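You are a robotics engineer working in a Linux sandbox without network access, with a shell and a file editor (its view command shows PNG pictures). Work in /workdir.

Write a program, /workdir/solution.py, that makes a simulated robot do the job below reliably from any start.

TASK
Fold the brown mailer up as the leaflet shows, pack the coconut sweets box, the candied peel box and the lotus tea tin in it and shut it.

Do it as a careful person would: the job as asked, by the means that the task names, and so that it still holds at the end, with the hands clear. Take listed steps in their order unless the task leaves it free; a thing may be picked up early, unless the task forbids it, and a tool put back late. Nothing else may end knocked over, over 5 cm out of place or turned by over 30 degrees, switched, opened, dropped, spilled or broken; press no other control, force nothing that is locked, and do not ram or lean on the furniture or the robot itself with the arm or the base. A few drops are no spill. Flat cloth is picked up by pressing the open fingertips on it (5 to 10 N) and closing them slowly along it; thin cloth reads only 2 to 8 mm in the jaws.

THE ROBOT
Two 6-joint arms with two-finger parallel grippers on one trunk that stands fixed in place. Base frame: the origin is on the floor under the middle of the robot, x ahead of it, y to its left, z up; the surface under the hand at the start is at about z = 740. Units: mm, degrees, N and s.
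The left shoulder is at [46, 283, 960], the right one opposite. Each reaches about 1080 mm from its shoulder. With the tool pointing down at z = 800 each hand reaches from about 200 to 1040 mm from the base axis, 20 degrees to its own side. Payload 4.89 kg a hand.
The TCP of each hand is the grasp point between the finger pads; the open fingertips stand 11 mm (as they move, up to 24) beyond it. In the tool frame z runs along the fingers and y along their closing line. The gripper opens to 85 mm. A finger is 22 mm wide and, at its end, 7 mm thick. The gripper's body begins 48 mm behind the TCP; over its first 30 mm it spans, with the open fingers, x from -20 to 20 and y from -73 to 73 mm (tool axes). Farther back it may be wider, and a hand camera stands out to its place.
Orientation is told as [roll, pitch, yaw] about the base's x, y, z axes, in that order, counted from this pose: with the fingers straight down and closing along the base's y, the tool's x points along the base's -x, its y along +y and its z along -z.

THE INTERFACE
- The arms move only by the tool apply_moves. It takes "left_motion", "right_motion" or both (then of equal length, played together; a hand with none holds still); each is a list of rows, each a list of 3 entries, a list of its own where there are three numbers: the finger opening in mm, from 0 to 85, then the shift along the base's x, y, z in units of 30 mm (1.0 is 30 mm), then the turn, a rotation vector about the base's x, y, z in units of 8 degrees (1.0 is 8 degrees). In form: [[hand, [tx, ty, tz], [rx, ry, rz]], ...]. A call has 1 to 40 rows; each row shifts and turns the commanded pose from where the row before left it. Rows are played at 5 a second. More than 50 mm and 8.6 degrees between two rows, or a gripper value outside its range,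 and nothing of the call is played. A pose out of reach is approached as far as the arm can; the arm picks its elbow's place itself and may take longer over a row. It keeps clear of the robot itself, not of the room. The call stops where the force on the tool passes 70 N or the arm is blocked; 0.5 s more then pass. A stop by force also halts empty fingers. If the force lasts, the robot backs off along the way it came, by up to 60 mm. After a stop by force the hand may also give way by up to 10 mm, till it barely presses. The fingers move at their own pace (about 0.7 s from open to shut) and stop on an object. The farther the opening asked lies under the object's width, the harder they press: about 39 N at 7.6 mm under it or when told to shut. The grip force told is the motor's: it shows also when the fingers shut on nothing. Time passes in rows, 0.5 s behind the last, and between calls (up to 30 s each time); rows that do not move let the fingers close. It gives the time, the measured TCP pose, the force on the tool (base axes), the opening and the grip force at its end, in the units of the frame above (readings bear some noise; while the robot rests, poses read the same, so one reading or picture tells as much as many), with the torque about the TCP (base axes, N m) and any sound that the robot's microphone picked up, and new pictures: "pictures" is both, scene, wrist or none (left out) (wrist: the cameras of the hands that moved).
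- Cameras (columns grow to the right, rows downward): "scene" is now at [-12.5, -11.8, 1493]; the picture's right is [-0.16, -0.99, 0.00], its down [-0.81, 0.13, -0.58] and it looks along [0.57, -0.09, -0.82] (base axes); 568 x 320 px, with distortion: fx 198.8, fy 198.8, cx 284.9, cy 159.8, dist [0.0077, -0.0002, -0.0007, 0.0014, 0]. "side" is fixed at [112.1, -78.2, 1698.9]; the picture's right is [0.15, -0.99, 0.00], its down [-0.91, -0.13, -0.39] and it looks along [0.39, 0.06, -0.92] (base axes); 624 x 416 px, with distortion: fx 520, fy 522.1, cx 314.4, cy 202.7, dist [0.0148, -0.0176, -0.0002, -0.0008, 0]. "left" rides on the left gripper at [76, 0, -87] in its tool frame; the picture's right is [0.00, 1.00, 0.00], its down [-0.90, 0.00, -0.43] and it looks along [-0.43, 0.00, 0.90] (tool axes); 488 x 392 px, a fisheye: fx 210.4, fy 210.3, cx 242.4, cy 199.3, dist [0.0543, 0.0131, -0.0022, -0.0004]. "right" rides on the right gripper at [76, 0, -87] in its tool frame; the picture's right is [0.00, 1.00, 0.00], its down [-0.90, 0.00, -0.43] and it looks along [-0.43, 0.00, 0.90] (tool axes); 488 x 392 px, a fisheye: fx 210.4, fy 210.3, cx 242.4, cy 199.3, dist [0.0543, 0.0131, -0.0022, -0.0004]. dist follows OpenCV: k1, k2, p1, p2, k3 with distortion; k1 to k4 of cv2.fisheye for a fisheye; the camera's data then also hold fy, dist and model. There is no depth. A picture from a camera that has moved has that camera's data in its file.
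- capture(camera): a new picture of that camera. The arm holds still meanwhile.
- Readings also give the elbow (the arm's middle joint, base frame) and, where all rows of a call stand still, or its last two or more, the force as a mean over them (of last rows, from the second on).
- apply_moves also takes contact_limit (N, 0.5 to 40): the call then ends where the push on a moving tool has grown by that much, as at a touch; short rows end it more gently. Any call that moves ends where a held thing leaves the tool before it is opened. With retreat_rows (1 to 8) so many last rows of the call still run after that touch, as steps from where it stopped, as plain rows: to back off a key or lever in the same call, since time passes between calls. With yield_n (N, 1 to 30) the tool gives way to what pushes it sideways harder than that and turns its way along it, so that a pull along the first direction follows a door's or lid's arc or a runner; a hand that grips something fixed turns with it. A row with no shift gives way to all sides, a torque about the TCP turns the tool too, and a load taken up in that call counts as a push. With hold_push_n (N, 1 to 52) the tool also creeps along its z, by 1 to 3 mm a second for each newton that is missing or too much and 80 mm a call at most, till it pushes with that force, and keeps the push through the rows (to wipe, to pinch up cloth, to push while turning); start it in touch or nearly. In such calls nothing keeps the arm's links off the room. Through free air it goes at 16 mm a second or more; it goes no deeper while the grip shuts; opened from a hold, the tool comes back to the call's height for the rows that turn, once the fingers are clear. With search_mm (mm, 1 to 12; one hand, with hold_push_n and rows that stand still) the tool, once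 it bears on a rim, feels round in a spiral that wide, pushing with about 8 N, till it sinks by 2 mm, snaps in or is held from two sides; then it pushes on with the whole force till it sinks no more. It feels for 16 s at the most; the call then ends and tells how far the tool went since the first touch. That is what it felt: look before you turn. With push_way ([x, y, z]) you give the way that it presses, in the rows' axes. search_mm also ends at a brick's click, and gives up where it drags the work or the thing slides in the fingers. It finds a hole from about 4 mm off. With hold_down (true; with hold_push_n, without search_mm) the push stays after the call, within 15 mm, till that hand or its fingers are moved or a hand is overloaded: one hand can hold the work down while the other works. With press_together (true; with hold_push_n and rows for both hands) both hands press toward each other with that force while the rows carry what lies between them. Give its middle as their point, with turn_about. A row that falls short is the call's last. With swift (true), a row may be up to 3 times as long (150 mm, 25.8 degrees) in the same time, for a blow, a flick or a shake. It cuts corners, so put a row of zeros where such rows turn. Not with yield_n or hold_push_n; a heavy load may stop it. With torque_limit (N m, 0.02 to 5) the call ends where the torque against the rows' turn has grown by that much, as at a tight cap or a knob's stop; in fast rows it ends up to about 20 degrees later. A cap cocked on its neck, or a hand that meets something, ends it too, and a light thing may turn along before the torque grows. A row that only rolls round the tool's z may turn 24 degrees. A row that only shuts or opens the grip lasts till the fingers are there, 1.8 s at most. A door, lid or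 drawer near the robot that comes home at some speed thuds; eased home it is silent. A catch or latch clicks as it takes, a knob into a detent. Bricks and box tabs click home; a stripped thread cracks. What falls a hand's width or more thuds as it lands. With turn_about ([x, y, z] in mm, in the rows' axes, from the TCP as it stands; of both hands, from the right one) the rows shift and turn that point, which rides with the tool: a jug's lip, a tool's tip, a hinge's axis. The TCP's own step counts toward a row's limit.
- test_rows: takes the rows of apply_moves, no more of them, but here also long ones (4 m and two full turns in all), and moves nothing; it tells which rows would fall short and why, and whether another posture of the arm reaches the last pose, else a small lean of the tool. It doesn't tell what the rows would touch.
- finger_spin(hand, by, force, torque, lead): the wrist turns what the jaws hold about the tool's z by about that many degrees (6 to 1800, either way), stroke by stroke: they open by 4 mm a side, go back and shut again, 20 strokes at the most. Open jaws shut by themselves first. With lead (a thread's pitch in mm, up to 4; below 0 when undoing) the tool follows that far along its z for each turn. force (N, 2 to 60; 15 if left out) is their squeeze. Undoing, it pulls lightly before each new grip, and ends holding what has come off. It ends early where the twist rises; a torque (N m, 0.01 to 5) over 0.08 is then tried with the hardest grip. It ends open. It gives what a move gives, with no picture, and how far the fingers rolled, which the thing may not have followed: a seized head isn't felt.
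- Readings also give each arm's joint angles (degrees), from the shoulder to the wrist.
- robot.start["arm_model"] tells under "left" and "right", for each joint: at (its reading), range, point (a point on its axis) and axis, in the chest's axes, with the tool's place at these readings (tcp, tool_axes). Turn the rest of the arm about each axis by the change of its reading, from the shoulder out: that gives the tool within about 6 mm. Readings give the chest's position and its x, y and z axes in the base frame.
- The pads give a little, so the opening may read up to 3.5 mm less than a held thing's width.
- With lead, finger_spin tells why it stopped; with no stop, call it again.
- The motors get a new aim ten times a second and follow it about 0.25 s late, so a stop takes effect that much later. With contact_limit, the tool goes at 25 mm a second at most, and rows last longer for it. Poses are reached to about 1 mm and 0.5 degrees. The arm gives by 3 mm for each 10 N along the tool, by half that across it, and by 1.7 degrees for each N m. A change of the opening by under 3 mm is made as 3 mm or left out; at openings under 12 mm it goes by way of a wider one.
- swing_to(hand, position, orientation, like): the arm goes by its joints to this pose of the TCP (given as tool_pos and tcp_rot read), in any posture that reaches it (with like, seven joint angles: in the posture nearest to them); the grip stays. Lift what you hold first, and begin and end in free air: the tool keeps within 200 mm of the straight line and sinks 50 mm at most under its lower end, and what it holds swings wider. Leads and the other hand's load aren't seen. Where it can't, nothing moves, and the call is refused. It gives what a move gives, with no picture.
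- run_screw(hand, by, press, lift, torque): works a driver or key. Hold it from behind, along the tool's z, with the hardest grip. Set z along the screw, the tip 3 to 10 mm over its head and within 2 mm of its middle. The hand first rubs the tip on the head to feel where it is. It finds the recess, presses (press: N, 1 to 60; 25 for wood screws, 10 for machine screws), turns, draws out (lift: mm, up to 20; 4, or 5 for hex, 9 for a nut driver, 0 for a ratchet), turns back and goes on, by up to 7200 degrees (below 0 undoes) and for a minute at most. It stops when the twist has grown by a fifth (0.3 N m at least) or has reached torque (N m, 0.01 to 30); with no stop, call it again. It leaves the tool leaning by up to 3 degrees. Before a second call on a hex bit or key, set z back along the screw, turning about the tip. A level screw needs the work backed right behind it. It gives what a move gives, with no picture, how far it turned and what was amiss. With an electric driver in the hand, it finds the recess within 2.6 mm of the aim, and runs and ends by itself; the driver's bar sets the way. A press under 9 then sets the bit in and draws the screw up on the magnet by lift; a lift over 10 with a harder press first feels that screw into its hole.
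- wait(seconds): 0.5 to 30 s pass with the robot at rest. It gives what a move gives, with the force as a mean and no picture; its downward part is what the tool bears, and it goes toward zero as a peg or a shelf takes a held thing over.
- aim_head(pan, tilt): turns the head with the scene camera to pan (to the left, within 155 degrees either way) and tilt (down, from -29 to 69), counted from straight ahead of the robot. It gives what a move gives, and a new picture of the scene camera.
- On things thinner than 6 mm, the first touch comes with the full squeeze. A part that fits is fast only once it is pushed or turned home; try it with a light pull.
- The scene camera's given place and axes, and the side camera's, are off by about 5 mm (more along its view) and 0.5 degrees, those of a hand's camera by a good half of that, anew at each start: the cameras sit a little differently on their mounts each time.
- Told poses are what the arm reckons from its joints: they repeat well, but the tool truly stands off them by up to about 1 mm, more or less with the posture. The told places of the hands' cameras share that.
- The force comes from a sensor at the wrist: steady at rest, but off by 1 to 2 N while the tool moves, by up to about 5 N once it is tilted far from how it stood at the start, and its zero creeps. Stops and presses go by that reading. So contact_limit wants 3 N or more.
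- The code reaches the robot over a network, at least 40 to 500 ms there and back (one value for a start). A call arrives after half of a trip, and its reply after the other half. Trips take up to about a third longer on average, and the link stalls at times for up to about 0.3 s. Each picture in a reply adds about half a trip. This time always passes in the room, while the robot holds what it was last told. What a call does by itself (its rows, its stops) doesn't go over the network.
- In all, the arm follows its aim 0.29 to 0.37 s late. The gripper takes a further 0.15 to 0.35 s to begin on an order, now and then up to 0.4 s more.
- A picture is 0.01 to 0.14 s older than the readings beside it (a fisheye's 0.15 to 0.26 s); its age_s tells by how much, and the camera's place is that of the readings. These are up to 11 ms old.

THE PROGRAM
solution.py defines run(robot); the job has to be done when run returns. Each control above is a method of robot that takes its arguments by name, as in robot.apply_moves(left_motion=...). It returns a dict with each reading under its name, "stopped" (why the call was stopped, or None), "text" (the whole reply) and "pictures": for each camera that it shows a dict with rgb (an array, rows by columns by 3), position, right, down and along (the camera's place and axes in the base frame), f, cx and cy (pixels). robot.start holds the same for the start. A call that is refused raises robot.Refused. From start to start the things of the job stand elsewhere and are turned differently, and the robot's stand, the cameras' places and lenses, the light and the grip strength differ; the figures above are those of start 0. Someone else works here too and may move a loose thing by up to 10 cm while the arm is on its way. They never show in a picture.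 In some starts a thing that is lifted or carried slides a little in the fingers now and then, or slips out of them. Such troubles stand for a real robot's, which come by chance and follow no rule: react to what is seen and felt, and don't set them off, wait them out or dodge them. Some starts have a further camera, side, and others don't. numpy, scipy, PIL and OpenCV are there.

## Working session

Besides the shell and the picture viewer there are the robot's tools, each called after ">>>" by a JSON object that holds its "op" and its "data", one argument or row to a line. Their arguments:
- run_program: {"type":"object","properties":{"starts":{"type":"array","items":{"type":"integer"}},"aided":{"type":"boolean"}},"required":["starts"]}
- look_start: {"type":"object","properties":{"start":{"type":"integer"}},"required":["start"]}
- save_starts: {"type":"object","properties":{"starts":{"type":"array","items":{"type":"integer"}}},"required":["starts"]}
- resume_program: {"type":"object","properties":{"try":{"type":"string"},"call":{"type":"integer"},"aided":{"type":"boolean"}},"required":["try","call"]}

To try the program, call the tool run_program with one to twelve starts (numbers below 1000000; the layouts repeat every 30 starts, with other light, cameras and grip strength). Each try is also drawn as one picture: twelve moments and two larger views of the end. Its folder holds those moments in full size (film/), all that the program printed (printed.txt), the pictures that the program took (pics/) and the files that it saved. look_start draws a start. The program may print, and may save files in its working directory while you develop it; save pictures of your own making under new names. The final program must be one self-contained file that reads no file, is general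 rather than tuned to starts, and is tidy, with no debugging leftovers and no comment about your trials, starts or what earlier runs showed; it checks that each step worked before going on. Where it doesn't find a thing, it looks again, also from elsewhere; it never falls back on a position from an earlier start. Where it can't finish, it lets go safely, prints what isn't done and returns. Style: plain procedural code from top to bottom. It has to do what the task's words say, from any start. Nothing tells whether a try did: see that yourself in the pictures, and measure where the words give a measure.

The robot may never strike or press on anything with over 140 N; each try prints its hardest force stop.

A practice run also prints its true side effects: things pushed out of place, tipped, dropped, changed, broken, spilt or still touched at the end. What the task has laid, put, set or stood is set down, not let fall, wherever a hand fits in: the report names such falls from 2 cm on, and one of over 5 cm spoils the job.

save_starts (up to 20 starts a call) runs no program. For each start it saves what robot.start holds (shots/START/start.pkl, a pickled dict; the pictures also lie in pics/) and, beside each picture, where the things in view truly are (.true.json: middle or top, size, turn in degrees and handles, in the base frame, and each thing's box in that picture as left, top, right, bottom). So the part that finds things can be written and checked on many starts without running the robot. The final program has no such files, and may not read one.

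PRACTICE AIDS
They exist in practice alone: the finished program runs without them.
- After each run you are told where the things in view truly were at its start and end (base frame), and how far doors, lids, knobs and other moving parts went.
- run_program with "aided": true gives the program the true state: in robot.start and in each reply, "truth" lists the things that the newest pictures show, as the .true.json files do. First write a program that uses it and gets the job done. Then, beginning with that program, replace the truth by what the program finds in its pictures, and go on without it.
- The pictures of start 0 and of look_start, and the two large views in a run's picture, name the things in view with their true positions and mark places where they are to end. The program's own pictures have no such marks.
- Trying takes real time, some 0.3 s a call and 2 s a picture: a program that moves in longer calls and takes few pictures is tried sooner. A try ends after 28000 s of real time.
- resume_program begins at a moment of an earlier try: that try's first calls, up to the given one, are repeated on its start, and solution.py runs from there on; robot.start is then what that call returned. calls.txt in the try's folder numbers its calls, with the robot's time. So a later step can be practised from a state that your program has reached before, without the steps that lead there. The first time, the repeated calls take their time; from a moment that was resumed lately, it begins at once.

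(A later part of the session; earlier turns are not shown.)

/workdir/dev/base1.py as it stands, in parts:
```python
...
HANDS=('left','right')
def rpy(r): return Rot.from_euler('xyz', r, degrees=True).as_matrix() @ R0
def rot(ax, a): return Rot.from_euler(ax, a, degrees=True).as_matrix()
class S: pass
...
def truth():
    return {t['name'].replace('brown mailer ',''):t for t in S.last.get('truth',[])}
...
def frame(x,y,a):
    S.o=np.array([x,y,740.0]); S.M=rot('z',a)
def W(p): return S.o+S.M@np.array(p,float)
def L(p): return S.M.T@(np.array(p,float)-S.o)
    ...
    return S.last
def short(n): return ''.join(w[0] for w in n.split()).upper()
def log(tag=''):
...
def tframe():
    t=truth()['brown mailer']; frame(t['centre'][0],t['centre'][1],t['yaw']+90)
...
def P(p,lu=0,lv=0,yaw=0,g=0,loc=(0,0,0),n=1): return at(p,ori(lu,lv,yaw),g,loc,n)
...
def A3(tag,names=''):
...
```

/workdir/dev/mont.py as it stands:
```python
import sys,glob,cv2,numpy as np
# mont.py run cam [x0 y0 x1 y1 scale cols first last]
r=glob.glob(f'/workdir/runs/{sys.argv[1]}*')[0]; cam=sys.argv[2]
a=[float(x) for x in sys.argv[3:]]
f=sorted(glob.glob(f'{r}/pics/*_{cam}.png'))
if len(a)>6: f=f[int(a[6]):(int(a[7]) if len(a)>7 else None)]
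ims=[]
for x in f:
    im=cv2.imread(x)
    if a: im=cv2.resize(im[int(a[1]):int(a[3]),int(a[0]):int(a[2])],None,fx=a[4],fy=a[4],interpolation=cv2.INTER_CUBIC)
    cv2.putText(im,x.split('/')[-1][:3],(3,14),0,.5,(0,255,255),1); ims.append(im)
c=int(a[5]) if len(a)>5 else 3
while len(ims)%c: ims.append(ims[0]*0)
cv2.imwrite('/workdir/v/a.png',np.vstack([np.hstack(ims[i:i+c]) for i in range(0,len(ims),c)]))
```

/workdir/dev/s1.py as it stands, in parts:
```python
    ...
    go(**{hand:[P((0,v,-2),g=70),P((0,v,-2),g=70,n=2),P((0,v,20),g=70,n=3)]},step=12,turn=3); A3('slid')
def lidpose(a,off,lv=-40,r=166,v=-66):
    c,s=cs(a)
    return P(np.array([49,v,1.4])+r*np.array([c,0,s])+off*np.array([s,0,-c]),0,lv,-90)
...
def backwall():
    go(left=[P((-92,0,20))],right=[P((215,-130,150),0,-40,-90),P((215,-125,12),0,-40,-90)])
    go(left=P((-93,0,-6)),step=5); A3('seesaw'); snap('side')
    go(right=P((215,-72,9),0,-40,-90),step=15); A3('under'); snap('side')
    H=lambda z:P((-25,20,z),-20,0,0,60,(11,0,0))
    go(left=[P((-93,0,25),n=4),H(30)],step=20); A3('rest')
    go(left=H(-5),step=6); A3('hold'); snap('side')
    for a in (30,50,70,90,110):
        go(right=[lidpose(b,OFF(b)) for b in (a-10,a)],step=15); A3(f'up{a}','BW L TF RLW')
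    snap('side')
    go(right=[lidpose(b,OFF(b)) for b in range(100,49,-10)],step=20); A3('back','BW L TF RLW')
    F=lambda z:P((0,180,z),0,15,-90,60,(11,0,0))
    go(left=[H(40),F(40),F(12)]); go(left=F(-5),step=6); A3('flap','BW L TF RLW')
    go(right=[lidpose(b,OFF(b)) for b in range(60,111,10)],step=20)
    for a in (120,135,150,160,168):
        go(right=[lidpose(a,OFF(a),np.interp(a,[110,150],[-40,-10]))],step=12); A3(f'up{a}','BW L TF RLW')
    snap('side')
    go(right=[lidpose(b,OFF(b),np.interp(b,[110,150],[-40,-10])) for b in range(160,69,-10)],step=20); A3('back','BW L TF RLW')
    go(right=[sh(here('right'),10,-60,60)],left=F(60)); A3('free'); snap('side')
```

>>> {"op": "run_program", "data": {
  "starts": [0],
  "aided": true
}}

```text
start 0: the program ran to its end; ended at 55 s after 30 calls; force stops 0; side effects: none; picture: runs/013_start0/film.png
truly, at the start (base frame, mm): brown mailer middle [441.0, -40.0, 741.0], turned -87.0 degrees; coconut sweets box middle [439.0, 266.0, 751.0], turned -151.0 degrees; brown mailer inside top [445.0, -40.0, 743.0], turned -87.0 degrees; candied peel box middle [508.0, -287.0, 750.0], turned 49.0 degrees; lotus tea tin middle [658.0, -246.0, 752.0], turned 50.0 degrees; filter housing middle [601.0, -378.0, 807.0], turned -90.0 degrees; filter housing middle [496.0, -378.0, 807.0], turned -90.0 degrees; filter housing middle [391.0, -378.0, 807.0], turned -90.0 degrees; yellow end piece middle [571.0, -458.0, 747.0], turned -90.0 degrees; yellow end piece middle [481.0, -458.0, 747.0], turned -90.0 degrees; brown mailer left lid wing middle [585.0, 68.0, 741.0], turned to 0.0 degrees (shut 90.0, open 0.0); brown mailer left back ear middle [509.0, 74.0, 741.0], turned to 0.0 degrees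 (shut 90.0, open 0.0); yellow end piece middle [391.0, -458.0, 747.0], turned -90.0 degrees; leaflet middle [785.0, 15.0, 873.0], turned -90.0 degrees; brown mailer left inner wall middle [432.0, 139.0, 741.0], turned to -0.0 degrees (shut 90.0, open 0.0); brown mailer right inner wall middle [449.0, -219.0, 741.0], turned to 0.0 degrees (shut 90.0, open 0.0)
truly, at the end (base frame, mm): brown mailer middle [390.0, -29.0, 742.0], turned -90.0 degrees; coconut sweets box middle [439.0, 266.0, 751.0], turned -151.0 degrees; brown mailer inside top [394.0, -29.0, 743.0], turned -90.0 degrees; candied peel box middle [508.0, -287.0, 750.0], turned 49.0 degrees; lotus tea tin middle [658.0, -246.0, 752.0], turned 50.0 degrees; brown mailer left inner wall middle [389.0, 150.0, 742.0], turned to 0.1 degrees (shut 90.0, open 0.0); brown mailer left wall top middle [389.0, 121.0, 742.0], turned to -0.2 degrees (shut 90.0, open 0.0); brown mailer left outer wall middle [389.0, 91.0, 742.0], turned to 0.0 degrees (shut 90.0, open 0.0); brown mailer left front ear middle [315.0, 81.0, 742.0], turned to 0.3 degrees (shut 90.0, open 0.0); brown mailer left back ear middle [463.0, 82.0, 742.0], turned to 0.3 degrees (shut 90.0, open 0.0); brown mailer left lid wing middle [539.0, 73.0, 742.0], turned to 0.0 degrees (shut 90.0, open 0.0); brown mailer front wall middle [315.0, -30.0, 742.0], turned to 0.3 degrees (shut 90.0, open 0.0); brown mailer back wall middle [466.0, -29.0, 741.0], turned to 0.0 degrees (shut 90.0, open 0.0); brown mailer right lid wing middle [541.0, -129.0, 742.0], turned to 0.0 degrees (shut 90.0, open 0.0); brown mailer right back ear middle [465.0, -140.0, 742.0], turned to 0.5 degrees (shut 90.0, open 0.0); brown mailer lid middle [540.0, -28.0, 742.0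], turned to 0.0 degrees (shut 90.0, open 0.0)
truly, parts that move: brown mailer left lid wing turns from 90 (shut) to 0 (open) degrees: 0 at the start, 0 to 0 on the way, 0 at the end; brown mailer left back ear turns from 90 (shut) to 0 (open) degrees: 0 at the start, 0 to 0.3 on the way, 0.3 at the end; brown mailer left inner wall turns from 90 (shut) to 0 (open) degrees: -0 at the start, -0 to 0.2 on the way, 0.1 at the end; brown mailer right inner wall turns from 90 (shut) to 0 (open) degrees: 0 at the start, 0 to 0 on the way, -0 at the end; brown mailer back wall turns from 90 (shut) to 0 (open) degrees: -0 at the start, -0 to -0 on the way, 0 at the end; brown mailer front wall turns from 90 (shut) to 0 (open) degrees: 0 at the start, 0 to 0.3 on the way, 0.3 at the end; brown mailer right outer wall turns from 90 (shut) to 0 (open) degrees: -0 at the start, -0 to 0.5 on the way, 0 at the end; brown mailer left outer wall turns from 90 (shut) to 0 (open) degrees: -0 at the start, -0 to 0.1 on the way, 0 at the end
```

```bash
cd /workdir; r=$(ls -d runs/* | tail -1); echo $r; cat $r/log.txt; python3 dev/mont.py $(basename $r) side 130 60 560 400 1 3
```

```text
runs/013_start0
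[press] t=5 lF[-3,1,12] rF[0,0,0] BW=0 FW=0 L=-0 LBE=0 LFE=0 LOW=0 LWT=-0 RBE=0 RFE=0 ROW=0 RWT=-0 M[0,0,1] a3 tilt0
STOP stopped in row 3 (left hand): the held thing left the tool; the commanded pose is now the measured one
[slid] t=6 lF[-1,-1,3] rF[0,0,0] BW=0 FW=0 L=-0 LBE=0 LFE=0 LOW=0 LWT=-0 RBE=0 RFE=0 ROW=0 RWT=-0 M[42,-16,1] a2 tilt0
[seesaw] t=12 lF[0,0,0] rF[-1,0,0] BW=-0 FW=0 L=-0 LFE=0 LOW=0 LWT=-0 RBE=0 RFE=0 RLW=0 ROW=0 TF=0 M[26,-28,2] a3 tilt0
[under] t=14 lF[0,0,0] rF[-2,-1,4] BW=-0 FW=0 L=0 LFE=0 LIW=-0 LOW=0 LWT=-0 RBE=0 RFE=0 RLW=0 TF=0 M[25,-24,1] a5 tilt0
[rest] t=17 lF[1,0,-1] rF[0,-1,3] BW=-0 FW=0 L=0 LBE=0 LFE=0 LIW=-0 LOW=0 LWT=-0 RBE=0 RLW=0 TF=0 M[25,-24,2] a5 tilt0
[hold] t=19 lF[0,2,14] rF[0,0,3] BW=-0 FW=0 L=0 LBE=0 LFE=0 LIW=-0 LOW=0 LWT=-0 RBE=0 RLW=0 TF=0 M[25,-24,1] a5 tilt0
[up30] t=20 lF[0,1,14] rF[-2,0,0] BW=-0 L=0 TF=0 RLW=0 M[25,-24,2] a5 tilt0
[up50] t=22 lF[0,2,15] rF[-1,0,0] BW=-0 L=0 TF=0 RLW=0 M[25,-24,1] a5 tilt0
[up70] t=24 lF[0,1,14] rF[-1,0,0] BW=-0 RLW=0 M[25,-24,1] a5 tilt0
[up90] t=26 lF[0,1,15] rF[-1,0,0] BW=-0 L=0 M[25,-24,1] a5 tilt0
[up110] t=28 lF[0,1,15] rF[-1,0,0] BW=-0 L=0 M[25,-24,1] a5 tilt0
[back] t=31 lF[0,1,15] rF[-2,0,0] BW=-0 L=0 TF=0 RLW=0 M[25,-24,1] a5 tilt0
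STOP stopped in row 3 (left hand): the held thing left the tool; the commanded pose is now the measured one
[flap] t=38 lF[-1,-5,12] rF[-2,0,0] BW=-0 L=0 TF=0 RLW=0 M[15,-10,2] a1 tilt0
[up120] t=43 lF[-1,-4,12] rF[0,1,0] BW=-0 M[15,-10,2] a0 tilt0
[up135] t=44 lF[-1,-4,11] rF[-1,0,0]  M[15,-10,2] a0 tilt0
[up150] t=46 lF[0,-4,12] rF[0,0,0]  M[15,-10,2] a0 tilt0
[up160] t=47 lF[-1,-4,12] rF[0,0,0]  M[15,-10,2] a0 tilt0
[up168] t=48 lF[-1,-4,12] rF[-1,0,0]  M[15,-10,2] a0 tilt0
[back] t=53 lF[-1,-4,12] rF[-2,0,0] BW=-0 L=0 RLW=0 M[15,-10,2] a0 tilt0
STOP stopped in row 3 (left hand): the held thing left the tool; the commanded pose is now the measured one
[free] t=54 lF[0,-1,0] rF[-1,0,0] BW=0 FW=0 L=0 LBE=0 LFE=0 LIW=0 LLW=0 LOW=0 LWT=-0 RBE=0 RLW=0 M[15,-9,2] a0 tilt0
```

View /workdir/v/a.png

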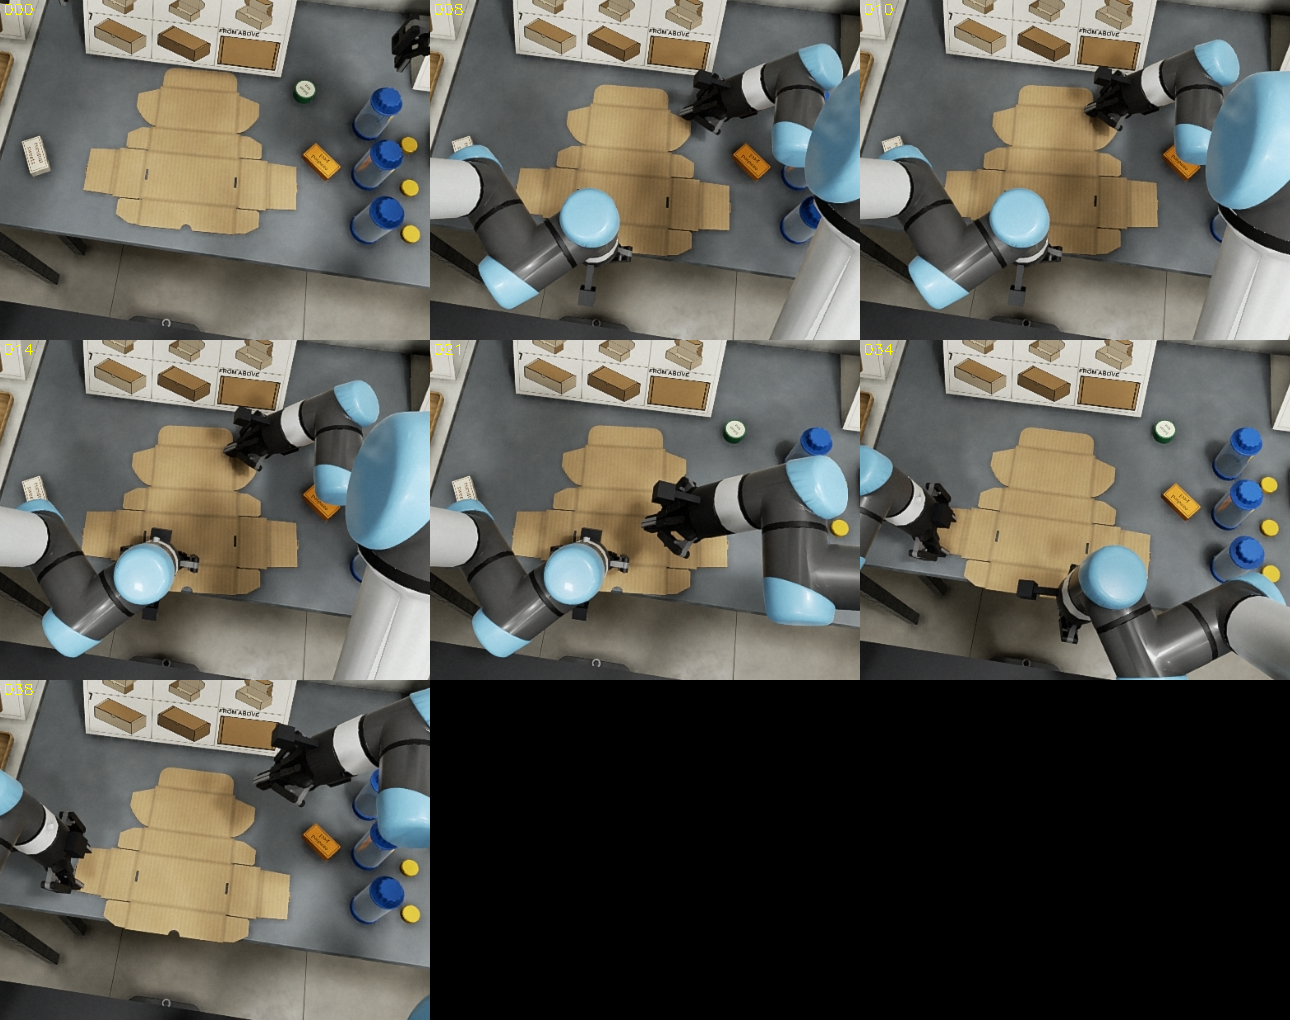

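```bash
cd /workdir; python3 - <<'E'
s=open('dev/base1.py').read()
a=s.index('def go('); b=s.index('def short(')
s=s[:a]+'''def between(a,b,step,turn,n=1):
    rv=Rot.from_matrix(b[1]@a[1].T).as_rotvec(degrees=True)
    return max(n,int(np.ceil(np.linalg.norm(b[0]-a[0])/step)),int(np.ceil(np.linalg.norm(rv)/turn)))
def blend(a,b,s):
    rv=Rot.from_matrix(b[1]@a[1].T).as_rotvec()
    return (a[0]+(b[0]-a[0])*s,Rot.from_rotvec(rv*s).as_matrix()@a[1],b[2])
def go(step=45, turn=8.4, **kw):
    """left/right: list of (p,R,g[,rows]) in the mailer frame"""
    tg = {h: kw.pop(h) for h in HANDS if h in kw}
    tg = {h: (v if isinstance(v,list) else [v]) for h,v in tg.items()}
    path=[]; prev={h:S.cmd[h] for h in tg}
    for i in range(max(len(v) for v in tg.values())):
        w={h:v[min(i,len(v)-1)] for h,v in tg.items()}
        nxt={h:(W(x[0]),S.M@x[1],x[2]) for h,x in w.items()}
        n=max(between(prev[h],nxt[h],step,turn,w[h][3] if len(w[h])>3 and i<len(tg[h]) else 1) for h in tg)
        path+=[{h:blend(prev[h],nxt[h],k/n) for h in tg} for k in range(1,n+1)]
        prev=nxt
    pic=kw.pop('pictures',None)
    while path:
        n=max(between(S.cmd[h],path[0][h],49,8.55) for h in tg)
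        path=[{h:blend(S.cmd[h],path[0][h],k/n) for h in tg} for k in range(1,n)]+path
        rows={h:[] for h in tg}
        for w in path[:40]:
            for h in tg:
                a,b=S.cmd[h],w[h]
                rows[h].append([float(b[2]),((b[0]-a[0])/30).tolist(),(Rot.from_matrix(b[1]@a[1].T).as_rotvec(degrees=True)/8).tolist()])
                S.cmd[h]=b
        k=dict(kw)
        if pic and len(path)<=40: k['pictures']=pic
        S.last = S.robot.apply_moves(**{h+'_motion':r for h,r in rows.items()},**k)
        why=S.last['stopped']
        if not why: path=path[40:]; continue
        print('STOP',why[:60])
        for h in tg: S.cmd[h]=(np.array(S.last[h+'_tool_pos'], float), rpy(S.last[h+'_tcp_rot']), S.cmd[h][2])
        if 'left the tool' not in why: break
        path=path[min(int(why.split('row ')[1].split()[0]),len(path))-1:]
    return S.last
'''+s[b:]
open('dev/base1.py','w').write(s)
E
cat dev/base1.py dev/s1.py > solution.py; cat >> solution.py <<'E'
def main(robot):
    tframe()
    go(left=[P((0,0,150),g=70),P((0,0,15),g=70)])
    for z,st in ((-2,12),(-5,12),(-5,5),(-2,5)):
        go(left=P((0,0,z),g=70),step=6); A3('press','x')
        go(left=P((-50,20,z),0,0,-8,g=70),step=st,turn=3); A3('slid','x')
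        go(left=P((0,0,z),g=70),step=st,turn=3); A3('slid','x')
    print(S.last['text'])
    go(left=P((0,0,20),g=70),step=6); A3('up','x')
    print(S.last['text'])
E
```

```text
(no output)
```

>>> {"op": "run_program", "data": {
  "starts": [0],
  "aided": true
}}

```text
start 0: the program ran to its end; ended at 30 s after 15 calls; force stops 0; side effects: none; picture: runs/014_start0/film.png
truly, at the start (base frame, mm): brown mailer middle [441.0, -40.0, 741.0], turned -87.0 degrees; coconut sweets box middle [439.0, 266.0, 751.0], turned -151.0 degrees; brown mailer inside top [445.0, -40.0, 743.0], turned -87.0 degrees; candied peel box middle [508.0, -287.0, 750.0], turned 49.0 degrees; lotus tea tin middle [658.0, -246.0, 752.0], turned 50.0 degrees; filter housing middle [601.0, -378.0, 807.0], turned -90.0 degrees; filter housing middle [496.0, -378.0, 807.0], turned -90.0 degrees; filter housing middle [391.0, -378.0, 807.0], turned -90.0 degrees; yellow end piece middle [571.0, -458.0, 747.0], turned -90.0 degrees; yellow end piece middle [481.0, -458.0, 747.0], turned -90.0 degrees; brown mailer left lid wing middle [585.0, 68.0, 741.0], turned to 0.0 degrees (shut 90.0, open 0.0); brown mailer left back ear middle [509.0, 74.0, 741.0], turned to 0.0 degrees (shut 90.0, open 0.0); yellow end piece middle [391.0, -458.0, 747.0], turned -90.0 degrees; leaflet middle [785.0, 15.0, 873.0], turned -90.0 degrees; brown mailer left inner wall middle [432.0, 139.0, 741.0], turned to -0.0 degrees (shut 90.0, open 0.0); brown mailer right inner wall middle [449.0, -219.0, 741.0], turned to 0.0 degrees (shut 90.0, open 0.0)
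truly, at the end (base frame, mm): brown mailer middle [440.0, -45.0, 741.0], turned -91.0 degrees; coconut sweets box middle [439.0, 266.0, 751.0], turned -151.0 degrees; brown mailer inside top [444.0, -45.0, 743.0], turned -91.0 degrees; candied peel box middle [508.0, -287.0, 750.0], turned 49.0 degrees; lotus tea tin middle [658.0, -246.0, 752.0], turned 50.0 degrees; brown mailer back wall middle [515.0, -46.0, 742.0], turned to 0.0 degrees (shut 90.0, open 0.0); brown mailer front wall middle [364.0, -44.0, 742.0], turned to 0.4 degrees (shut 90.0, open 0.0); brown mailer left outer wall middle [442.0, 75.0, 742.0], turned to 0.1 degrees (shut 90.0, open 0.0); brown mailer right outer wall middle [437.0, -165.0, 742.0], turned to 0.0 degrees (shut 90.0, open 0.0); brown mailer left back ear middle [516.0, 65.0, 742.0], turned to 0.5 degrees (shut 90.0, open 0.0); brown mailer left front ear middle [368.0, 67.0, 742.0], turned to 0.5 degrees (shut 90.0, open 0.0); brown mailer right back ear middle [512.0, -157.0, 742.0], turned to 0.5 degrees (shut 90.0, open 0.0); brown mailer right front ear middle [364.0, -155.0, 742.0], turned to 0.4 degrees (shut 90.0, open 0.0); brown mailer left wall top middle [442.0, 105.0, 742.0], turned to 0.0 degrees (shut 90.0, open 0.0); brown mailer lid middle [589.0, -48.0, 742.0], turned to -0.0 degrees (shut 90.0, open 0.0); brown mailer right wall top middle [437.0, -195.0, 742.0], turned to -0.0 degrees (shut 90.0, open 0.0)
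truly, parts that move: brown mailer left lid wing turns from 90 (shut) to 0 (open) degrees: 0 at the start, 0 to 0 on the way, 0 at the end; brown mailer left back ear turns from 90 (shut) to 0 (open) degrees: 0 at the start, 0 to 0.5 on the way, 0.5 at the end; brown mailer left inner wall turns from 90 (shut) to 0 (open) degrees: -0 at the start, -0 to -0 on the way, -0 at the end; brown mailer right inner wall turns from 90 (shut) to 0 (open) degrees: 0 at the start, 0 to 0 on the way, 0 at the end; brown mailer back wall turns from 90 (shut) to 0 (open) degrees: -0 at the start, -0 to -0 on the way, 0 at the end; brown mailer front wall turns from 90 (shut) to 0 (open) degrees: 0 at the start, 0 to 0.4 on the way, 0.4 at the end; brown mailer left outer wall turns from 90 (shut) to 0 (open) degrees: -0 at the start, -0 to 0.3 on the way, 0.1 at the end; brown mailer right outer wall turns from 90 (shut) to 0 (open) degrees: -0 at the start, -0 to 0.3 on the way, 0 at the end
```

```bash
cd /workdir; r=$(ls -d runs/* | tail -1); echo $r; cut -c1-200 $r/log.txt | head -70
```

```text
runs/014_start0
[press] t=4 lF[-2,0,11] rF[0,0,0]  M[0,0,1] a3 tilt0
[slid] t=6 lF[3,-1,9] rF[0,0,0]  M[-41,10,1] a-3 tilt0
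[slid] t=8 lF[-4,0,9] rF[0,1,1]  M[-2,-1,1] a1 tilt0
[press] t=10 lF[-3,1,14] rF[0,0,1]  M[-2,-1,1] a1 tilt0
[slid] t=12 lF[3,-1,8] rF[0,0,0]  M[-41,11,1] a-4 tilt0
[slid] t=14 lF[-3,0,8] rF[0,0,0]  M[-3,-3,1] a0 tilt0
[press] t=15 lF[-3,1,8] rF[0,0,0]  M[-3,-3,1] a0 tilt0
[slid] t=18 lF[3,-2,8] rF[0,0,0]  M[-43,10,1] a-5 tilt0
[slid] t=21 lF[-2,0,8] rF[0,0,0]  M[-3,-4,1] a0 tilt0
[press] t=22 lF[-1,-1,4] rF[0,0,0]  M[-3,-4,1] a0 tilt0
[slid] t=25 lF[2,0,7] rF[1,0,0]  M[-42,8,1] a-5 tilt0
[slid] t=28 lF[-2,0,6] rF[1,0,0]  M[-1,-5,1] a-1 tilt0
t: 28.4
left_tool_pos: [441.0, -39.6, 756.2]
left_tcp_rot: [-0.1, 0.1, 3.0]
left_contact_force: [-2.0, -0.4, 5.9]
left_moment: [0.06, 0.03, 0.0]
left_finger_gap: 72.4
left_grip_force: 3.0
left_joint angles: [37.3, 34.8, 0.0, 107.6, 142.5, 89.9, 40.3]
left_elbow: [249.2, 267.1, 1309.1]
right_tool_pos: [549.5, -373.2, 1058.4]
right_tcp_rot: [-0.2, -0.2, 0.0]
right_contact_force: [0.5, 0.1, 0.0]
right_moment: [-0.03, 0.08, -0.01]
right_finger_gap: 85.3
right_grip_force: 0.0
right_joint angles: [-10.3, -1.3, 0.0, 103.8, 102.7, 90.2, -10.3]
right_elbow: [52.0, -411.2, 1384.9]
left joints allow a turn about the tool's z of: [210.0, -130.0]
chest position: [-0.3, 0.0, 959.9]
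chest axes: [[1.0, 0.0, 0.0002], [0.0, 1.0, 0.0], [-0.0002, 0.0, 1.0]]
head pan, tilt: [-9.1, 54.7]
STOP stopped in row 4 (left hand): the held thing left the tool; 
[up] t=30 lF[0,0,0] rF[0,0,0]  M[-1,-5,1] a-1 tilt0
t: 30.4
left_tool_pos: [440.7, -39.8, 776.2]
left_tcp_rot: [-0.1, 0.0, 2.9]
left_contact_force: [0.2, 0.0, -0.2]
left_moment: [0.0, 0.03, -0.01]
left_finger_gap: 70.0
left_grip_force: 0.0
left_joint angles: [37.4, 32.6, 0.0, 107.3, 139.9, 89.9, 40.3]
left_elbow: [238.0, 276.0, 1317.9]
right_tool_pos: [549.7, -373.3, 1058.3]
right_tcp_rot: [-0.2, -0.1, 0.0]
right_contact_force: [0.2, 0.2, -0.2]
right_moment: [-0.05, 0.04, -0.01]
right_finger_gap: 85.3
right_grip_force: 0.1
right_joint angles: [-10.3, -1.3, 0.0, 103.8, 102.7, 90.2, -10.3]
right_elbow: [52.0, -411.2, 1384.9]
left joints allow a turn about the tool's z of: [210.0, -130.0]
chest position: [-0.1, 0.0, 959.9]
chest axes: [[1.0, 0.0, 0.0], [0.0, 1.0, 0.0], [0.0, 0.0, 1.0]]
head pan, tilt: [-9.1, 54.7]
```

```bash
cd /workdir; cat dev/base1.py dev/s1.py > solution.py; cat >> solution.py <<'E'
def main(robot):
    tframe()
    go(left=[P((0,0,150),g=85),P((0,0,15),g=85)])
    for g in (85,40,0):
        go(left=P((0,0,12),g=g,n=6))
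        for z in (0,-3,-6,-9):
            go(left=[P((0,0,z),g=g),P((0,0,z),g=g,n=4)],step=6); A3(f'g{g} z{z} gap{S.last["left_finger_gap"]} tcp{S.last["left_tool_pos"][2]:.1f}/{S.cmd["left"][0][2]:.1f}','x')
        go(left=P((0,0,-3),g=g),step=6)
        go(left=P((-50,20,-3),0,0,-15,g=g),step=10,turn=3); A3('slid','x')
        go(left=P((0,0,-3),g=g),step=10,turn=3); A3('slid','x')
        go(left=P((0,0,12),g=g),step=6)
E
```

```text
(no output)
```

>>> {"op": "run_program", "data": {
  "starts": [0],
  "aided": true
}}

```text
start 0: the program ran to its end; ended at 53 s after 30 calls; force stops 1, the hardest at 70 N; side effects: none; picture: runs/015_start0/film.png
truly, at the start (base frame, mm): brown mailer middle [441.0, -40.0, 741.0], turned -87.0 degrees; coconut sweets box middle [439.0, 266.0, 751.0], turned -151.0 degrees; brown mailer inside top [445.0, -40.0, 743.0], turned -87.0 degrees; candied peel box middle [508.0, -287.0, 750.0], turned 49.0 degrees; lotus tea tin middle [658.0, -246.0, 752.0], turned 50.0 degrees; filter housing middle [601.0, -378.0, 807.0], turned -90.0 degrees; filter housing middle [496.0, -378.0, 807.0], turned -90.0 degrees; filter housing middle [391.0, -378.0, 807.0], turned -90.0 degrees; yellow end piece middle [571.0, -458.0, 747.0], turned -90.0 degrees; yellow end piece middle [481.0, -458.0, 747.0], turned -90.0 degrees; brown mailer left lid wing middle [585.0, 68.0, 741.0], turned to 0.0 degrees (shut 90.0, open 0.0); brown mailer left back ear middle [509.0, 74.0, 741.0], turned to 0.0 degrees (shut 90.0, open 0.0); yellow end piece middle [391.0, -458.0, 747.0], turned -90.0 degrees; leaflet middle [785.0, 15.0, 873.0], turned -90.0 degrees; brown mailer left inner wall middle [432.0, 139.0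, 741.0], turned to -0.0 degrees (shut 90.0, open 0.0); brown mailer right inner wall middle [449.0, -219.0, 741.0], turned to 0.0 degrees (shut 90.0, open 0.0)
truly, at the end (base frame, mm): brown mailer middle [429.0, -40.0, 742.0], turned -88.0 degrees; coconut sweets box middle [439.0, 266.0, 751.0], turned -151.0 degrees; brown mailer inside top [433.0, -40.0, 743.0], turned -88.0 degrees; candied peel box middle [508.0, -287.0, 750.0], turned 49.0 degrees; lotus tea tin middle [658.0, -246.0, 752.0], turned 50.0 degrees; brown mailer back wall middle [504.0, -38.0, 742.0], turned to 0.0 degrees (shut 90.0, open 0.0); brown mailer front wall middle [353.0, -42.0, 742.0], turned to 0.4 degrees (shut 90.0, open 0.0); brown mailer right outer wall middle [432.0, -160.0, 742.0], turned to 0.1 degrees (shut 90.0, open 0.0); brown mailer left outer wall middle [425.0, 80.0, 742.0], turned to 0.1 degrees (shut 90.0, open 0.0); brown mailer right back ear middle [506.0, -149.0, 742.0], turned to 0.4 degrees (shut 90.0, open 0.0); brown mailer left back ear middle [500.0, 73.0, 742.0], turned to 0.5 degrees (shut 90.0, open 0.0); brown mailer lid middle [578.0, -36.0, 742.0], turned to -0.0 degrees (shut 90.0, open 0.0); brown mailer right front ear middle [358.0, -153.0, 742.0], turned to 0.4 degrees (shut 90.0, open 0.0); brown mailer left front ear middle [352.0, 69.0, 742.0], turned to 0.5 degrees (shut 90.0, open 0.0); brown mailer right wall top middle [433.0, -190.0, 742.0], turned to -0.0 degrees (shut 90.0, open 0.0); brown mailer left wall top middle [425.0, 110.0, 742.0], turned to 0.0 degrees (shut 90.0, open 0.0)
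truly, parts that move: brown mailer left lid wing turns from 90 (shut) to 0 (open) degrees: 0 at the start, 0 to 0 on the way, 0 at the end; brown mailer left back ear turns from 90 (shut) to 0 (open) degrees: 0 at the start, 0 to 0.5 on the way, 0.5 at the end; brown mailer left inner wall turns from 90 (shut) to 0 (open) degrees: -0 at the start, -0 to -0 on the way, -0 at the end; brown mailer right inner wall turns from 90 (shut) to 0 (open) degrees: 0 at the start, 0 to 0 on the way, 0 at the end; brown mailer back wall turns from 90 (shut) to 0 (open) degrees: -0 at the start, -0 to 0.1 on the way, 0 at the end; brown mailer front wall turns from 90 (shut) to 0 (open) degrees: 0 at the start, 0 to 0.4 on the way, 0.4 at the end; brown mailer right outer wall turns from 90 (shut) to 0 (open) degrees: -0 at the start, -0 to 0.4 on the way, 0.1 at the end; brown mailer left outer wall turns from 90 (shut) to 0 (open) degrees: -0 at the start, -0 to 0.2 on the way, 0.1 at the end
```

```bash
cd /workdir; r=$(ls -d runs/* | tail -1); echo $r; cut -c1-200 $r/log.txt | head -70
```

```text
runs/015_start0
[g85 z0 gap85.3 tcp753.4/751.2] t=7 lF[-1,0,5] rF[0,0,0]  M[0,0,1] a3 tilt0
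[g85 z-3 gap85.5 tcp753.2/748.2] t=9 lF[-3,2,12] rF[0,0,0]  M[0,0,1] a3 tilt0
[g85 z-6 gap85.5 tcp753.1/745.2] t=10 lF[-4,3,19] rF[0,0,0]  M[0,0,1] a3 tilt0
[g85 z-9 gap85.5 tcp752.9/742.2] t=12 lF[-6,5,26] rF[0,0,0]  M[0,0,1] a3 tilt0
[slid] t=15 lF[3,-1,8] rF[0,0,0]  M[-40,11,1] a-5 tilt0
[slid] t=17 lF[-2,1,6] rF[0,0,0]  M[-3,-1,1] a2 tilt0
STOP stopped in row 3 (left hand): the held thing left the tool; 
[g40 z0 gap40.5 tcp765.0/762.7] t=23 lF[-1,0,6] rF[0,0,0]  M[-3,-1,1] a2 tilt0
[g40 z-3 gap40.7 tcp764.8/759.7] t=25 lF[-2,2,12] rF[0,0,0]  M[-3,-1,1] a2 tilt0
[g40 z-6 gap41.6 tcp763.9/756.7] t=27 lF[-3,2,18] rF[0,0,0]  M[-3,-2,1] a2 tilt0
[g40 z-9 gap42.0 tcp763.7/753.7] t=29 lF[-3,2,24] rF[0,0,0]  M[-3,-2,1] a2 tilt0
STOP stopped in row 5 (left hand): the held thing left the tool; 
[slid] t=33 lF[5,-2,12] rF[0,0,0]  M[-41,11,1] a-6 tilt0
[slid] t=35 lF[-5,1,14] rF[0,0,0]  M[-2,-2,1] a1 tilt0
[g0 z0 gap0.0 tcp766.3/764.2] t=41 lF[-1,1,7] rF[0,0,0]  M[-2,-2,1] a1 tilt0
[g0 z-3 gap0.0 tcp766.2/761.2] t=43 lF[-2,2,12] rF[0,0,0]  M[-2,-2,1] a1 tilt0
[g0 z-6 gap0.0 tcp766.0/758.2] t=45 lF[-4,4,20] rF[0,0,0]  M[-2,-2,1] a1 tilt0
[g0 z-9 gap0.0 tcp766.0/755.2] t=46 lF[-6,5,28] rF[0,0,0]  M[-2,-2,1] a1 tilt0
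[slid] t=49 lF[3,-2,13] rF[0,0,0]  M[-33,9,1] a-2 tilt0
STOP stopped in row 6 (left hand): the force on the tool passed i
[slid] t=51 lF[-1,0,3] rF[0,0,0]  M[-12,1,1] a1 tilt0
```

```bash
cd /workdir; cat dev/base1.py dev/s1.py > solution.py; cat >> solution.py <<'E'
def main(robot):
    tframe()
    def two(du,dv,a,z,g=0,v=125):
        R=rot('z',a)
        return {h:P(R@np.array([0,s*v,0])+[du,dv,z],0,0,a,g) for h,s in(('left',1),('right',-1))}
    def rep(t): A3(t+f' {np.round(L(S.last["left_tool_pos"]),1).tolist()} {np.round(L(S.last["right_tool_pos"]),1).tolist()}','x')
    go(**two(0,0,0,120)); go(**two(0,0,0,12))
    for z,st,kw in ((0.5,10,{}),(0.5,3,{}),(-3,3,{}),(1.5,10,{'hold_push_n':5})):
        go(**two(0,0,0,z),step=6); rep('press')
        try:
            go(**two(-20,8,-4,z),step=st,turn=st/3,**kw); rep('half')
            go(**two(-50,20,-10,z),step=st,turn=st/3,**kw); rep('slid')
            go(**two(0,0,0,z),step=st,turn=st/3,**kw); rep('back')
        except robot.Refused as e: print(e)
    go(**two(0,0,0,20),step=6); rep('up')
E
```

```text
(no output)
```

>>> {"op": "run_program", "data": {
  "starts": [0],
  "aided": true
}}

```text
start 0: the program ran to its end; ended at 45 s after 19 calls; force stops 0; side effects: none; picture: runs/016_start0/film.png
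truly, at the start (base frame, mm): brown mailer middle [441.0, -40.0, 741.0], turned -87.0 degrees; coconut sweets box middle [439.0, 266.0, 751.0], turned -151.0 degrees; brown mailer inside top [445.0, -40.0, 743.0], turned -87.0 degrees; candied peel box middle [508.0, -287.0, 750.0], turned 49.0 degrees; lotus tea tin middle [658.0, -246.0, 752.0], turned 50.0 degrees; filter housing middle [601.0, -378.0, 807.0], turned -90.0 degrees; filter housing middle [496.0, -378.0, 807.0], turned -90.0 degrees; filter housing middle [391.0, -378.0, 807.0], turned -90.0 degrees; yellow end piece middle [571.0, -458.0, 747.0], turned -90.0 degrees; yellow end piece middle [481.0, -458.0, 747.0], turned -90.0 degrees; brown mailer left lid wing middle [585.0, 68.0, 741.0], turned to 0.0 degrees (shut 90.0, open 0.0); brown mailer left back ear middle [509.0, 74.0, 741.0], turned to 0.0 degrees (shut 90.0, open 0.0); yellow end piece middle [391.0, -458.0, 747.0], turned -90.0 degrees; leaflet middle [785.0, 15.0, 873.0], turned -90.0 degrees; brown mailer left inner wall middle [432.0, 139.0, 741.0], turned to -0.0 degrees (shut 90.0, open 0.0); brown mailer right inner wall middle [449.0, -219.0, 741.0], turned to 0.0 degrees (shut 90.0, open 0.0)
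truly, at the end (base frame, mm): brown mailer middle [436.0, -35.0, 742.0], turned -91.0 degrees; coconut sweets box middle [439.0, 266.0, 751.0], turned -151.0 degrees; brown mailer inside top [440.0, -35.0, 743.0], turned -91.0 degrees; candied peel box middle [508.0, -287.0, 750.0], turned 49.0 degrees; lotus tea tin middle [658.0, -246.0, 752.0], turned 50.0 degrees; brown mailer left outer wall middle [437.0, 85.0, 742.0], turned to -0.0 degrees (shut 90.0, open 0.0); brown mailer right outer wall middle [435.0, -155.0, 742.0], turned to -0.0 degrees (shut 90.0, open 0.0); brown mailer right wall top middle [435.0, -185.0, 742.0], turned to 1.0 degrees (shut 90.0, open 0.0); brown mailer left wall top middle [438.0, 115.0, 742.0], turned to 0.5 degrees (shut 90.0, open 0.0); brown mailer right inner wall middle [434.0, -214.0, 742.0], turned to -0.0 degrees (shut 90.0, open 0.0); brown mailer left inner wall middle [438.0, 144.0, 742.0], turned to -0.0 degrees (shut 90.0, open 0.0); brown mailer right back ear middle [509.0, -147.0, 742.0], turned to 0.1 degrees (shut 90.0, open 0.0); brown mailer left front ear middle [363.0, 76.0, 742.0], turned to 0.0 degrees (shut 90.0, open 0.0); brown mailer left back ear middle [511.0, 75.0, 742.0], turned to 0.1 degrees (shut 90.0, open 0.0); brown mailer right front ear middle [361.0, -146.0, 742.0], turned to 0.1 degrees (shut 90.0, open 0.0); brown mailer front wall middle [361.0, -35.0, 742.0], turned to 0.1 degrees (shut 90.0, open 0.0)
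truly, parts that move: brown mailer left lid wing turns from 90 (shut) to 0 (open) degrees: 0 at the start, 0 to 0 on the way, 0 at the end; brown mailer left back ear turns from 90 (shut) to 0 (open) degrees: 0 at the start, 0 to 0.1 on the way, 0.1 at the end; brown mailer left inner wall turns from 90 (shut) to 0 (open) degrees: -0 at the start, -0 to -0 on the way, -0 at the end; brown mailer right inner wall turns from 90 (shut) to 0 (open) degrees: 0 at the start, 0 to 0 on the way, -0 at the end; brown mailer right outer wall turns from 90 (shut) to 0 (open) degrees: -0 at the start, -0.1 to -0 on the way, -0 at the end; brown mailer left outer wall turns from 90 (shut) to 0 (open) degrees: -0 at the start, -0.1 to -0 on the way, -0 at the end; brown mailer right wall top turns from 90 (shut) to 0 (open) degrees: -0 at the start, -0 to 1 on the way, 1 at the end; brown mailer left wall top turns from 90 (shut) to 0 (open) degrees: -0 at the start, -0 to 0.5 on the way, 0.5 at the end
```

```bash
cd /workdir; r=$(ls -d runs/* | tail -1); echo $r; cut -c1-200 $r/log.txt | head -70
```

```text
runs/016_start0
[press [-0.1,124.7,26.5] [0.1,-125.7,27.1]] t=5 lF[-1,1,5] rF[-2,0,8]  M[0,0,1] a3 tilt0
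[half [-10.5,132.1,26.5] [-27.2,-117.5,27.4]] t=6 lF[2,-2,4] rF[2,-2,8]  M[-15,6,1] a0 tilt0
[slid [-27.6,142.3,26.5] [-70.3,-103.3,27.2]] t=8 lF[2,-2,5] rF[3,-1,8]  M[-40,16,1] a-5 tilt0
[back [0.1,124.8,26.4] [-0.6,-124.8,27.3]] t=10 lF[-2,2,7] rF[-4,0,10]  M[-3,1,1] a1 tilt0
[press [0.1,124.7,26.4] [-0.4,-124.8,27.3]] t=11 lF[-2,3,7] rF[-5,0,11]  M[-2,1,1] a1 tilt0
[half [-10.1,130.9,26.4] [-26.0,-117.8,27.2]] t=14 lF[2,-3,6] rF[3,-1,9]  M[-18,7,1] a-2 tilt0
[slid [-27.0,141.7,26.5] [-68.2,-103.8,27.3]] t=18 lF[2,-2,6] rF[4,-1,9]  M[-44,18,1] a-7 tilt0
[back [1.0,123.6,26.5] [-0.1,-124.3,27.1]] t=24 lF[-3,3,7] rF[-4,0,11]  M[2,2,1] a2 tilt0
[press [1.0,123.6,26.4] [-0.0,-124.3,26.9]] t=24 lF[-3,2,14] rF[-7,0,19]  M[2,2,1] a2 tilt0
[half [-8.5,129.7,26.3] [-24.5,-117.1,27.2]] t=27 lF[4,-2,13] rF[5,-2,17]  M[-14,8,1] a-1 tilt0
[slid [-25.2,140.0,26.3] [-66.8,-103.3,27.1]] t=31 lF[4,-3,13] rF[7,-3,16]  M[-41,18,1] a-6 tilt0
[back [0.9,123.1,26.2] [-0.5,-123.3,26.9]] t=37 lF[-5,3,15] rF[-8,1,19]  M[4,2,1] a3 tilt0
[press [1.1,123.1,26.5] [0.1,-123.9,27.3]] t=38 lF[-1,1,5] rF[-4,1,9]  M[4,2,1] a3 tilt0
[half [-9.6,129.9,26.5] [-28.0,-115.9,27.3]] t=39 lF[1,-1,4] rF[0,-2,5]  M[-9,6,1] a1 tilt0
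[slid [-26.1,140.5,26.5] [-69.7,-101.5,27.3]] t=41 lF[2,0,3] rF[2,-1,6]  M[-29,16,2] a-3 tilt0
[back [2.0,122.4,26.4] [0.9,-124.0,27.3]] t=44 lF[-2,2,7] rF[-2,0,6]  M[-5,5,1] a-1 tilt0
[up [2.0,122.6,43.2] [0.6,-124.1,44.2]] t=45 lF[0,-1,-1] rF[0,0,0]  M[-5,5,2] a-1 tilt0
```

```bash
cd /workdir; python3 - <<'E'
s=open('dev/s1.py').read()
s='''def two(z,v=125): return {h:P((0,s*v,z)) for h,s in(('left',1),('right',-1))}
def slide(x,y,a=0):
    tframe(); go(**two(60))
    for i in range(3):
        tframe()
        if abs(S.o[0]-x)<3 and abs(S.o[1]-y)<10 and abs(truth()['brown mailer']['yaw']+90-a)<2: break
        go(**two(10)); go(**two(0.3),step=6)
        frame(x,y,a)
        go(**two(0.3),step=3.5,turn=1.5); go(**two(20),step=6); A3('slid','x')
    tframe()
'''+s[s.index('def lidpose'):]
s=s.replace("go(left=[P((-92,0,20))],right=[P((215,-130,150),0,-40,-90),","go(left=[P((-92,0,20))],right=[P((215,-130,60),0,-40,-90),")
open('dev/s1.py','w').write(s)
E
cat dev/base1.py dev/s1.py > solution.py; cat >> solution.py <<'E'
def main(robot):
    slide(372,-20)
    backwall()
E
cat > dev/last.sh <<'E'
cd /workdir; r=$(ls -d runs/* | tail -1); echo $(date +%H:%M) $r; cut -c1-220 $r/log.txt | tail -${N:-70}; [ $# -gt 0 ] && python3 dev/mont.py $(basename $r) "$@"; true
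E
```

```text
(no output)
```

>>> {"op": "run_program", "data": {
  "starts": [0],
  "aided": true
}}

```text
start 0: the program ran to its end; ended at 68 s after 42 calls; force stops 0; side effects: none; picture: runs/017_start0/film.png
truly, at the start (base frame, mm): brown mailer middle [441.0, -40.0, 741.0], turned -87.0 degrees; coconut sweets box middle [439.0, 266.0, 751.0], turned -151.0 degrees; brown mailer inside top [445.0, -40.0, 743.0], turned -87.0 degrees; candied peel box middle [508.0, -287.0, 750.0], turned 49.0 degrees; lotus tea tin middle [658.0, -246.0, 752.0], turned 50.0 degrees; filter housing middle [601.0, -378.0, 807.0], turned -90.0 degrees; filter housing middle [496.0, -378.0, 807.0], turned -90.0 degrees; filter housing middle [391.0, -378.0, 807.0], turned -90.0 degrees; yellow end piece middle [571.0, -458.0, 747.0], turned -90.0 degrees; yellow end piece middle [481.0, -458.0, 747.0], turned -90.0 degrees; brown mailer left lid wing middle [585.0, 68.0, 741.0], turned to 0.0 degrees (shut 90.0, open 0.0); brown mailer left back ear middle [509.0, 74.0, 741.0], turned to 0.0 degrees (shut 90.0, open 0.0); yellow end piece middle [391.0, -458.0, 747.0], turned -90.0 degrees; leaflet middle [785.0, 15.0, 873.0], turned -90.0 degrees; brown mailer left inner wall middle [432.0, 139.0, 741.0], turned to -0.0 degrees (shut 90.0, open 0.0); brown mailer right inner wall middle [449.0, -219.0, 741.0], turned to 0.0 degrees (shut 90.0, open 0.0)
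truly, at the end (base frame, mm): brown mailer middle [369.0, -19.0, 742.0], turned -88.0 degrees; coconut sweets box middle [439.0, 266.0, 751.0], turned -151.0 degrees; brown mailer inside top [373.0, -19.0, 743.0], turned -88.0 degrees; candied peel box middle [508.0, -287.0, 750.0], turned 49.0 degrees; lotus tea tin middle [658.0, -246.0, 752.0], turned 50.0 degrees; brown mailer left inner wall middle [364.0, 159.0, 741.0], turned to 0.5 degrees (shut 90.0, open 0.0); brown mailer left wall top middle [365.0, 130.0, 742.0], turned to -0.5 degrees (shut 90.0, open 0.0); brown mailer left lid wing middle [422.0, 83.0, 841.0], turned to -0.0 degrees (shut 90.0, open 0.0); brown mailer left back ear middle [420.0, 93.0, 766.0], turned to -1.2 degrees (shut 90.0, open 0.0); brown mailer left outer wall middle [366.0, 101.0, 742.0], turned to -0.0 degrees (shut 90.0, open 0.0); brown mailer left front ear middle [292.0, 90.0, 742.0], turned to 1.4 degrees (shut 90.0, open 0.0); brown mailer right lid wing middle [426.0, -119.0, 841.0], turned to 3.1 degrees (shut 90.0, open 0.0); brown mailer lid middle [424.0, -18.0, 841.0], turned to 15.5 degrees (shut 90.0, open 0.0); brown mailer tuck flap middle [418.0, -18.0, 911.0], turned to 1.5 degrees (shut 90.0, open 0.0); brown mailer back wall middle [423.0, -18.0, 768.0], turned to 79.2 degrees (shut 90.0, open 0.0); brown mailer front wall middle [294.0, -21.0, 742.0], turned to 0.7 degrees (shut 90.0, open 0.0)
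truly, parts that move: brown mailer left lid wing turns from 90 (shut) to 0 (open) degrees: 0 at the start, 0 to 0 on the way, -0 at the end; brown mailer left back ear turns from 90 (shut) to 0 (open) degrees: 0 at the start, -8.5 to 0 on the way, -1.2 at the end; brown mailer left inner wall turns from 90 (shut) to 0 (open) degrees: -0 at the start, -0 to 0.7 on the way, 0.5 at the end; brown mailer right inner wall turns from 90 (shut) to 0 (open) degrees: 0 at the start, 0 to 0 on the way, -0 at the end; brown mailer right outer wall turns from 90 (shut) to 0 (open) degrees: -0 at the start, -0.1 to 0.2 on the way, 0.2 at the end; brown mailer left outer wall turns from 90 (shut) to 0 (open) degrees: -0 at the start, -0.1 to 2 on the way, -0 at the end; brown mailer right wall top turns from 90 (shut) to 0 (open) degrees: -0 at the start, -0 to 0.5 on the way, 0.5 at the end; brown mailer left wall top turns from 90 (shut) to 0 (open) degrees: -0 at the start, -0.5 to 0.5 on the way, -0.5 at the end
```

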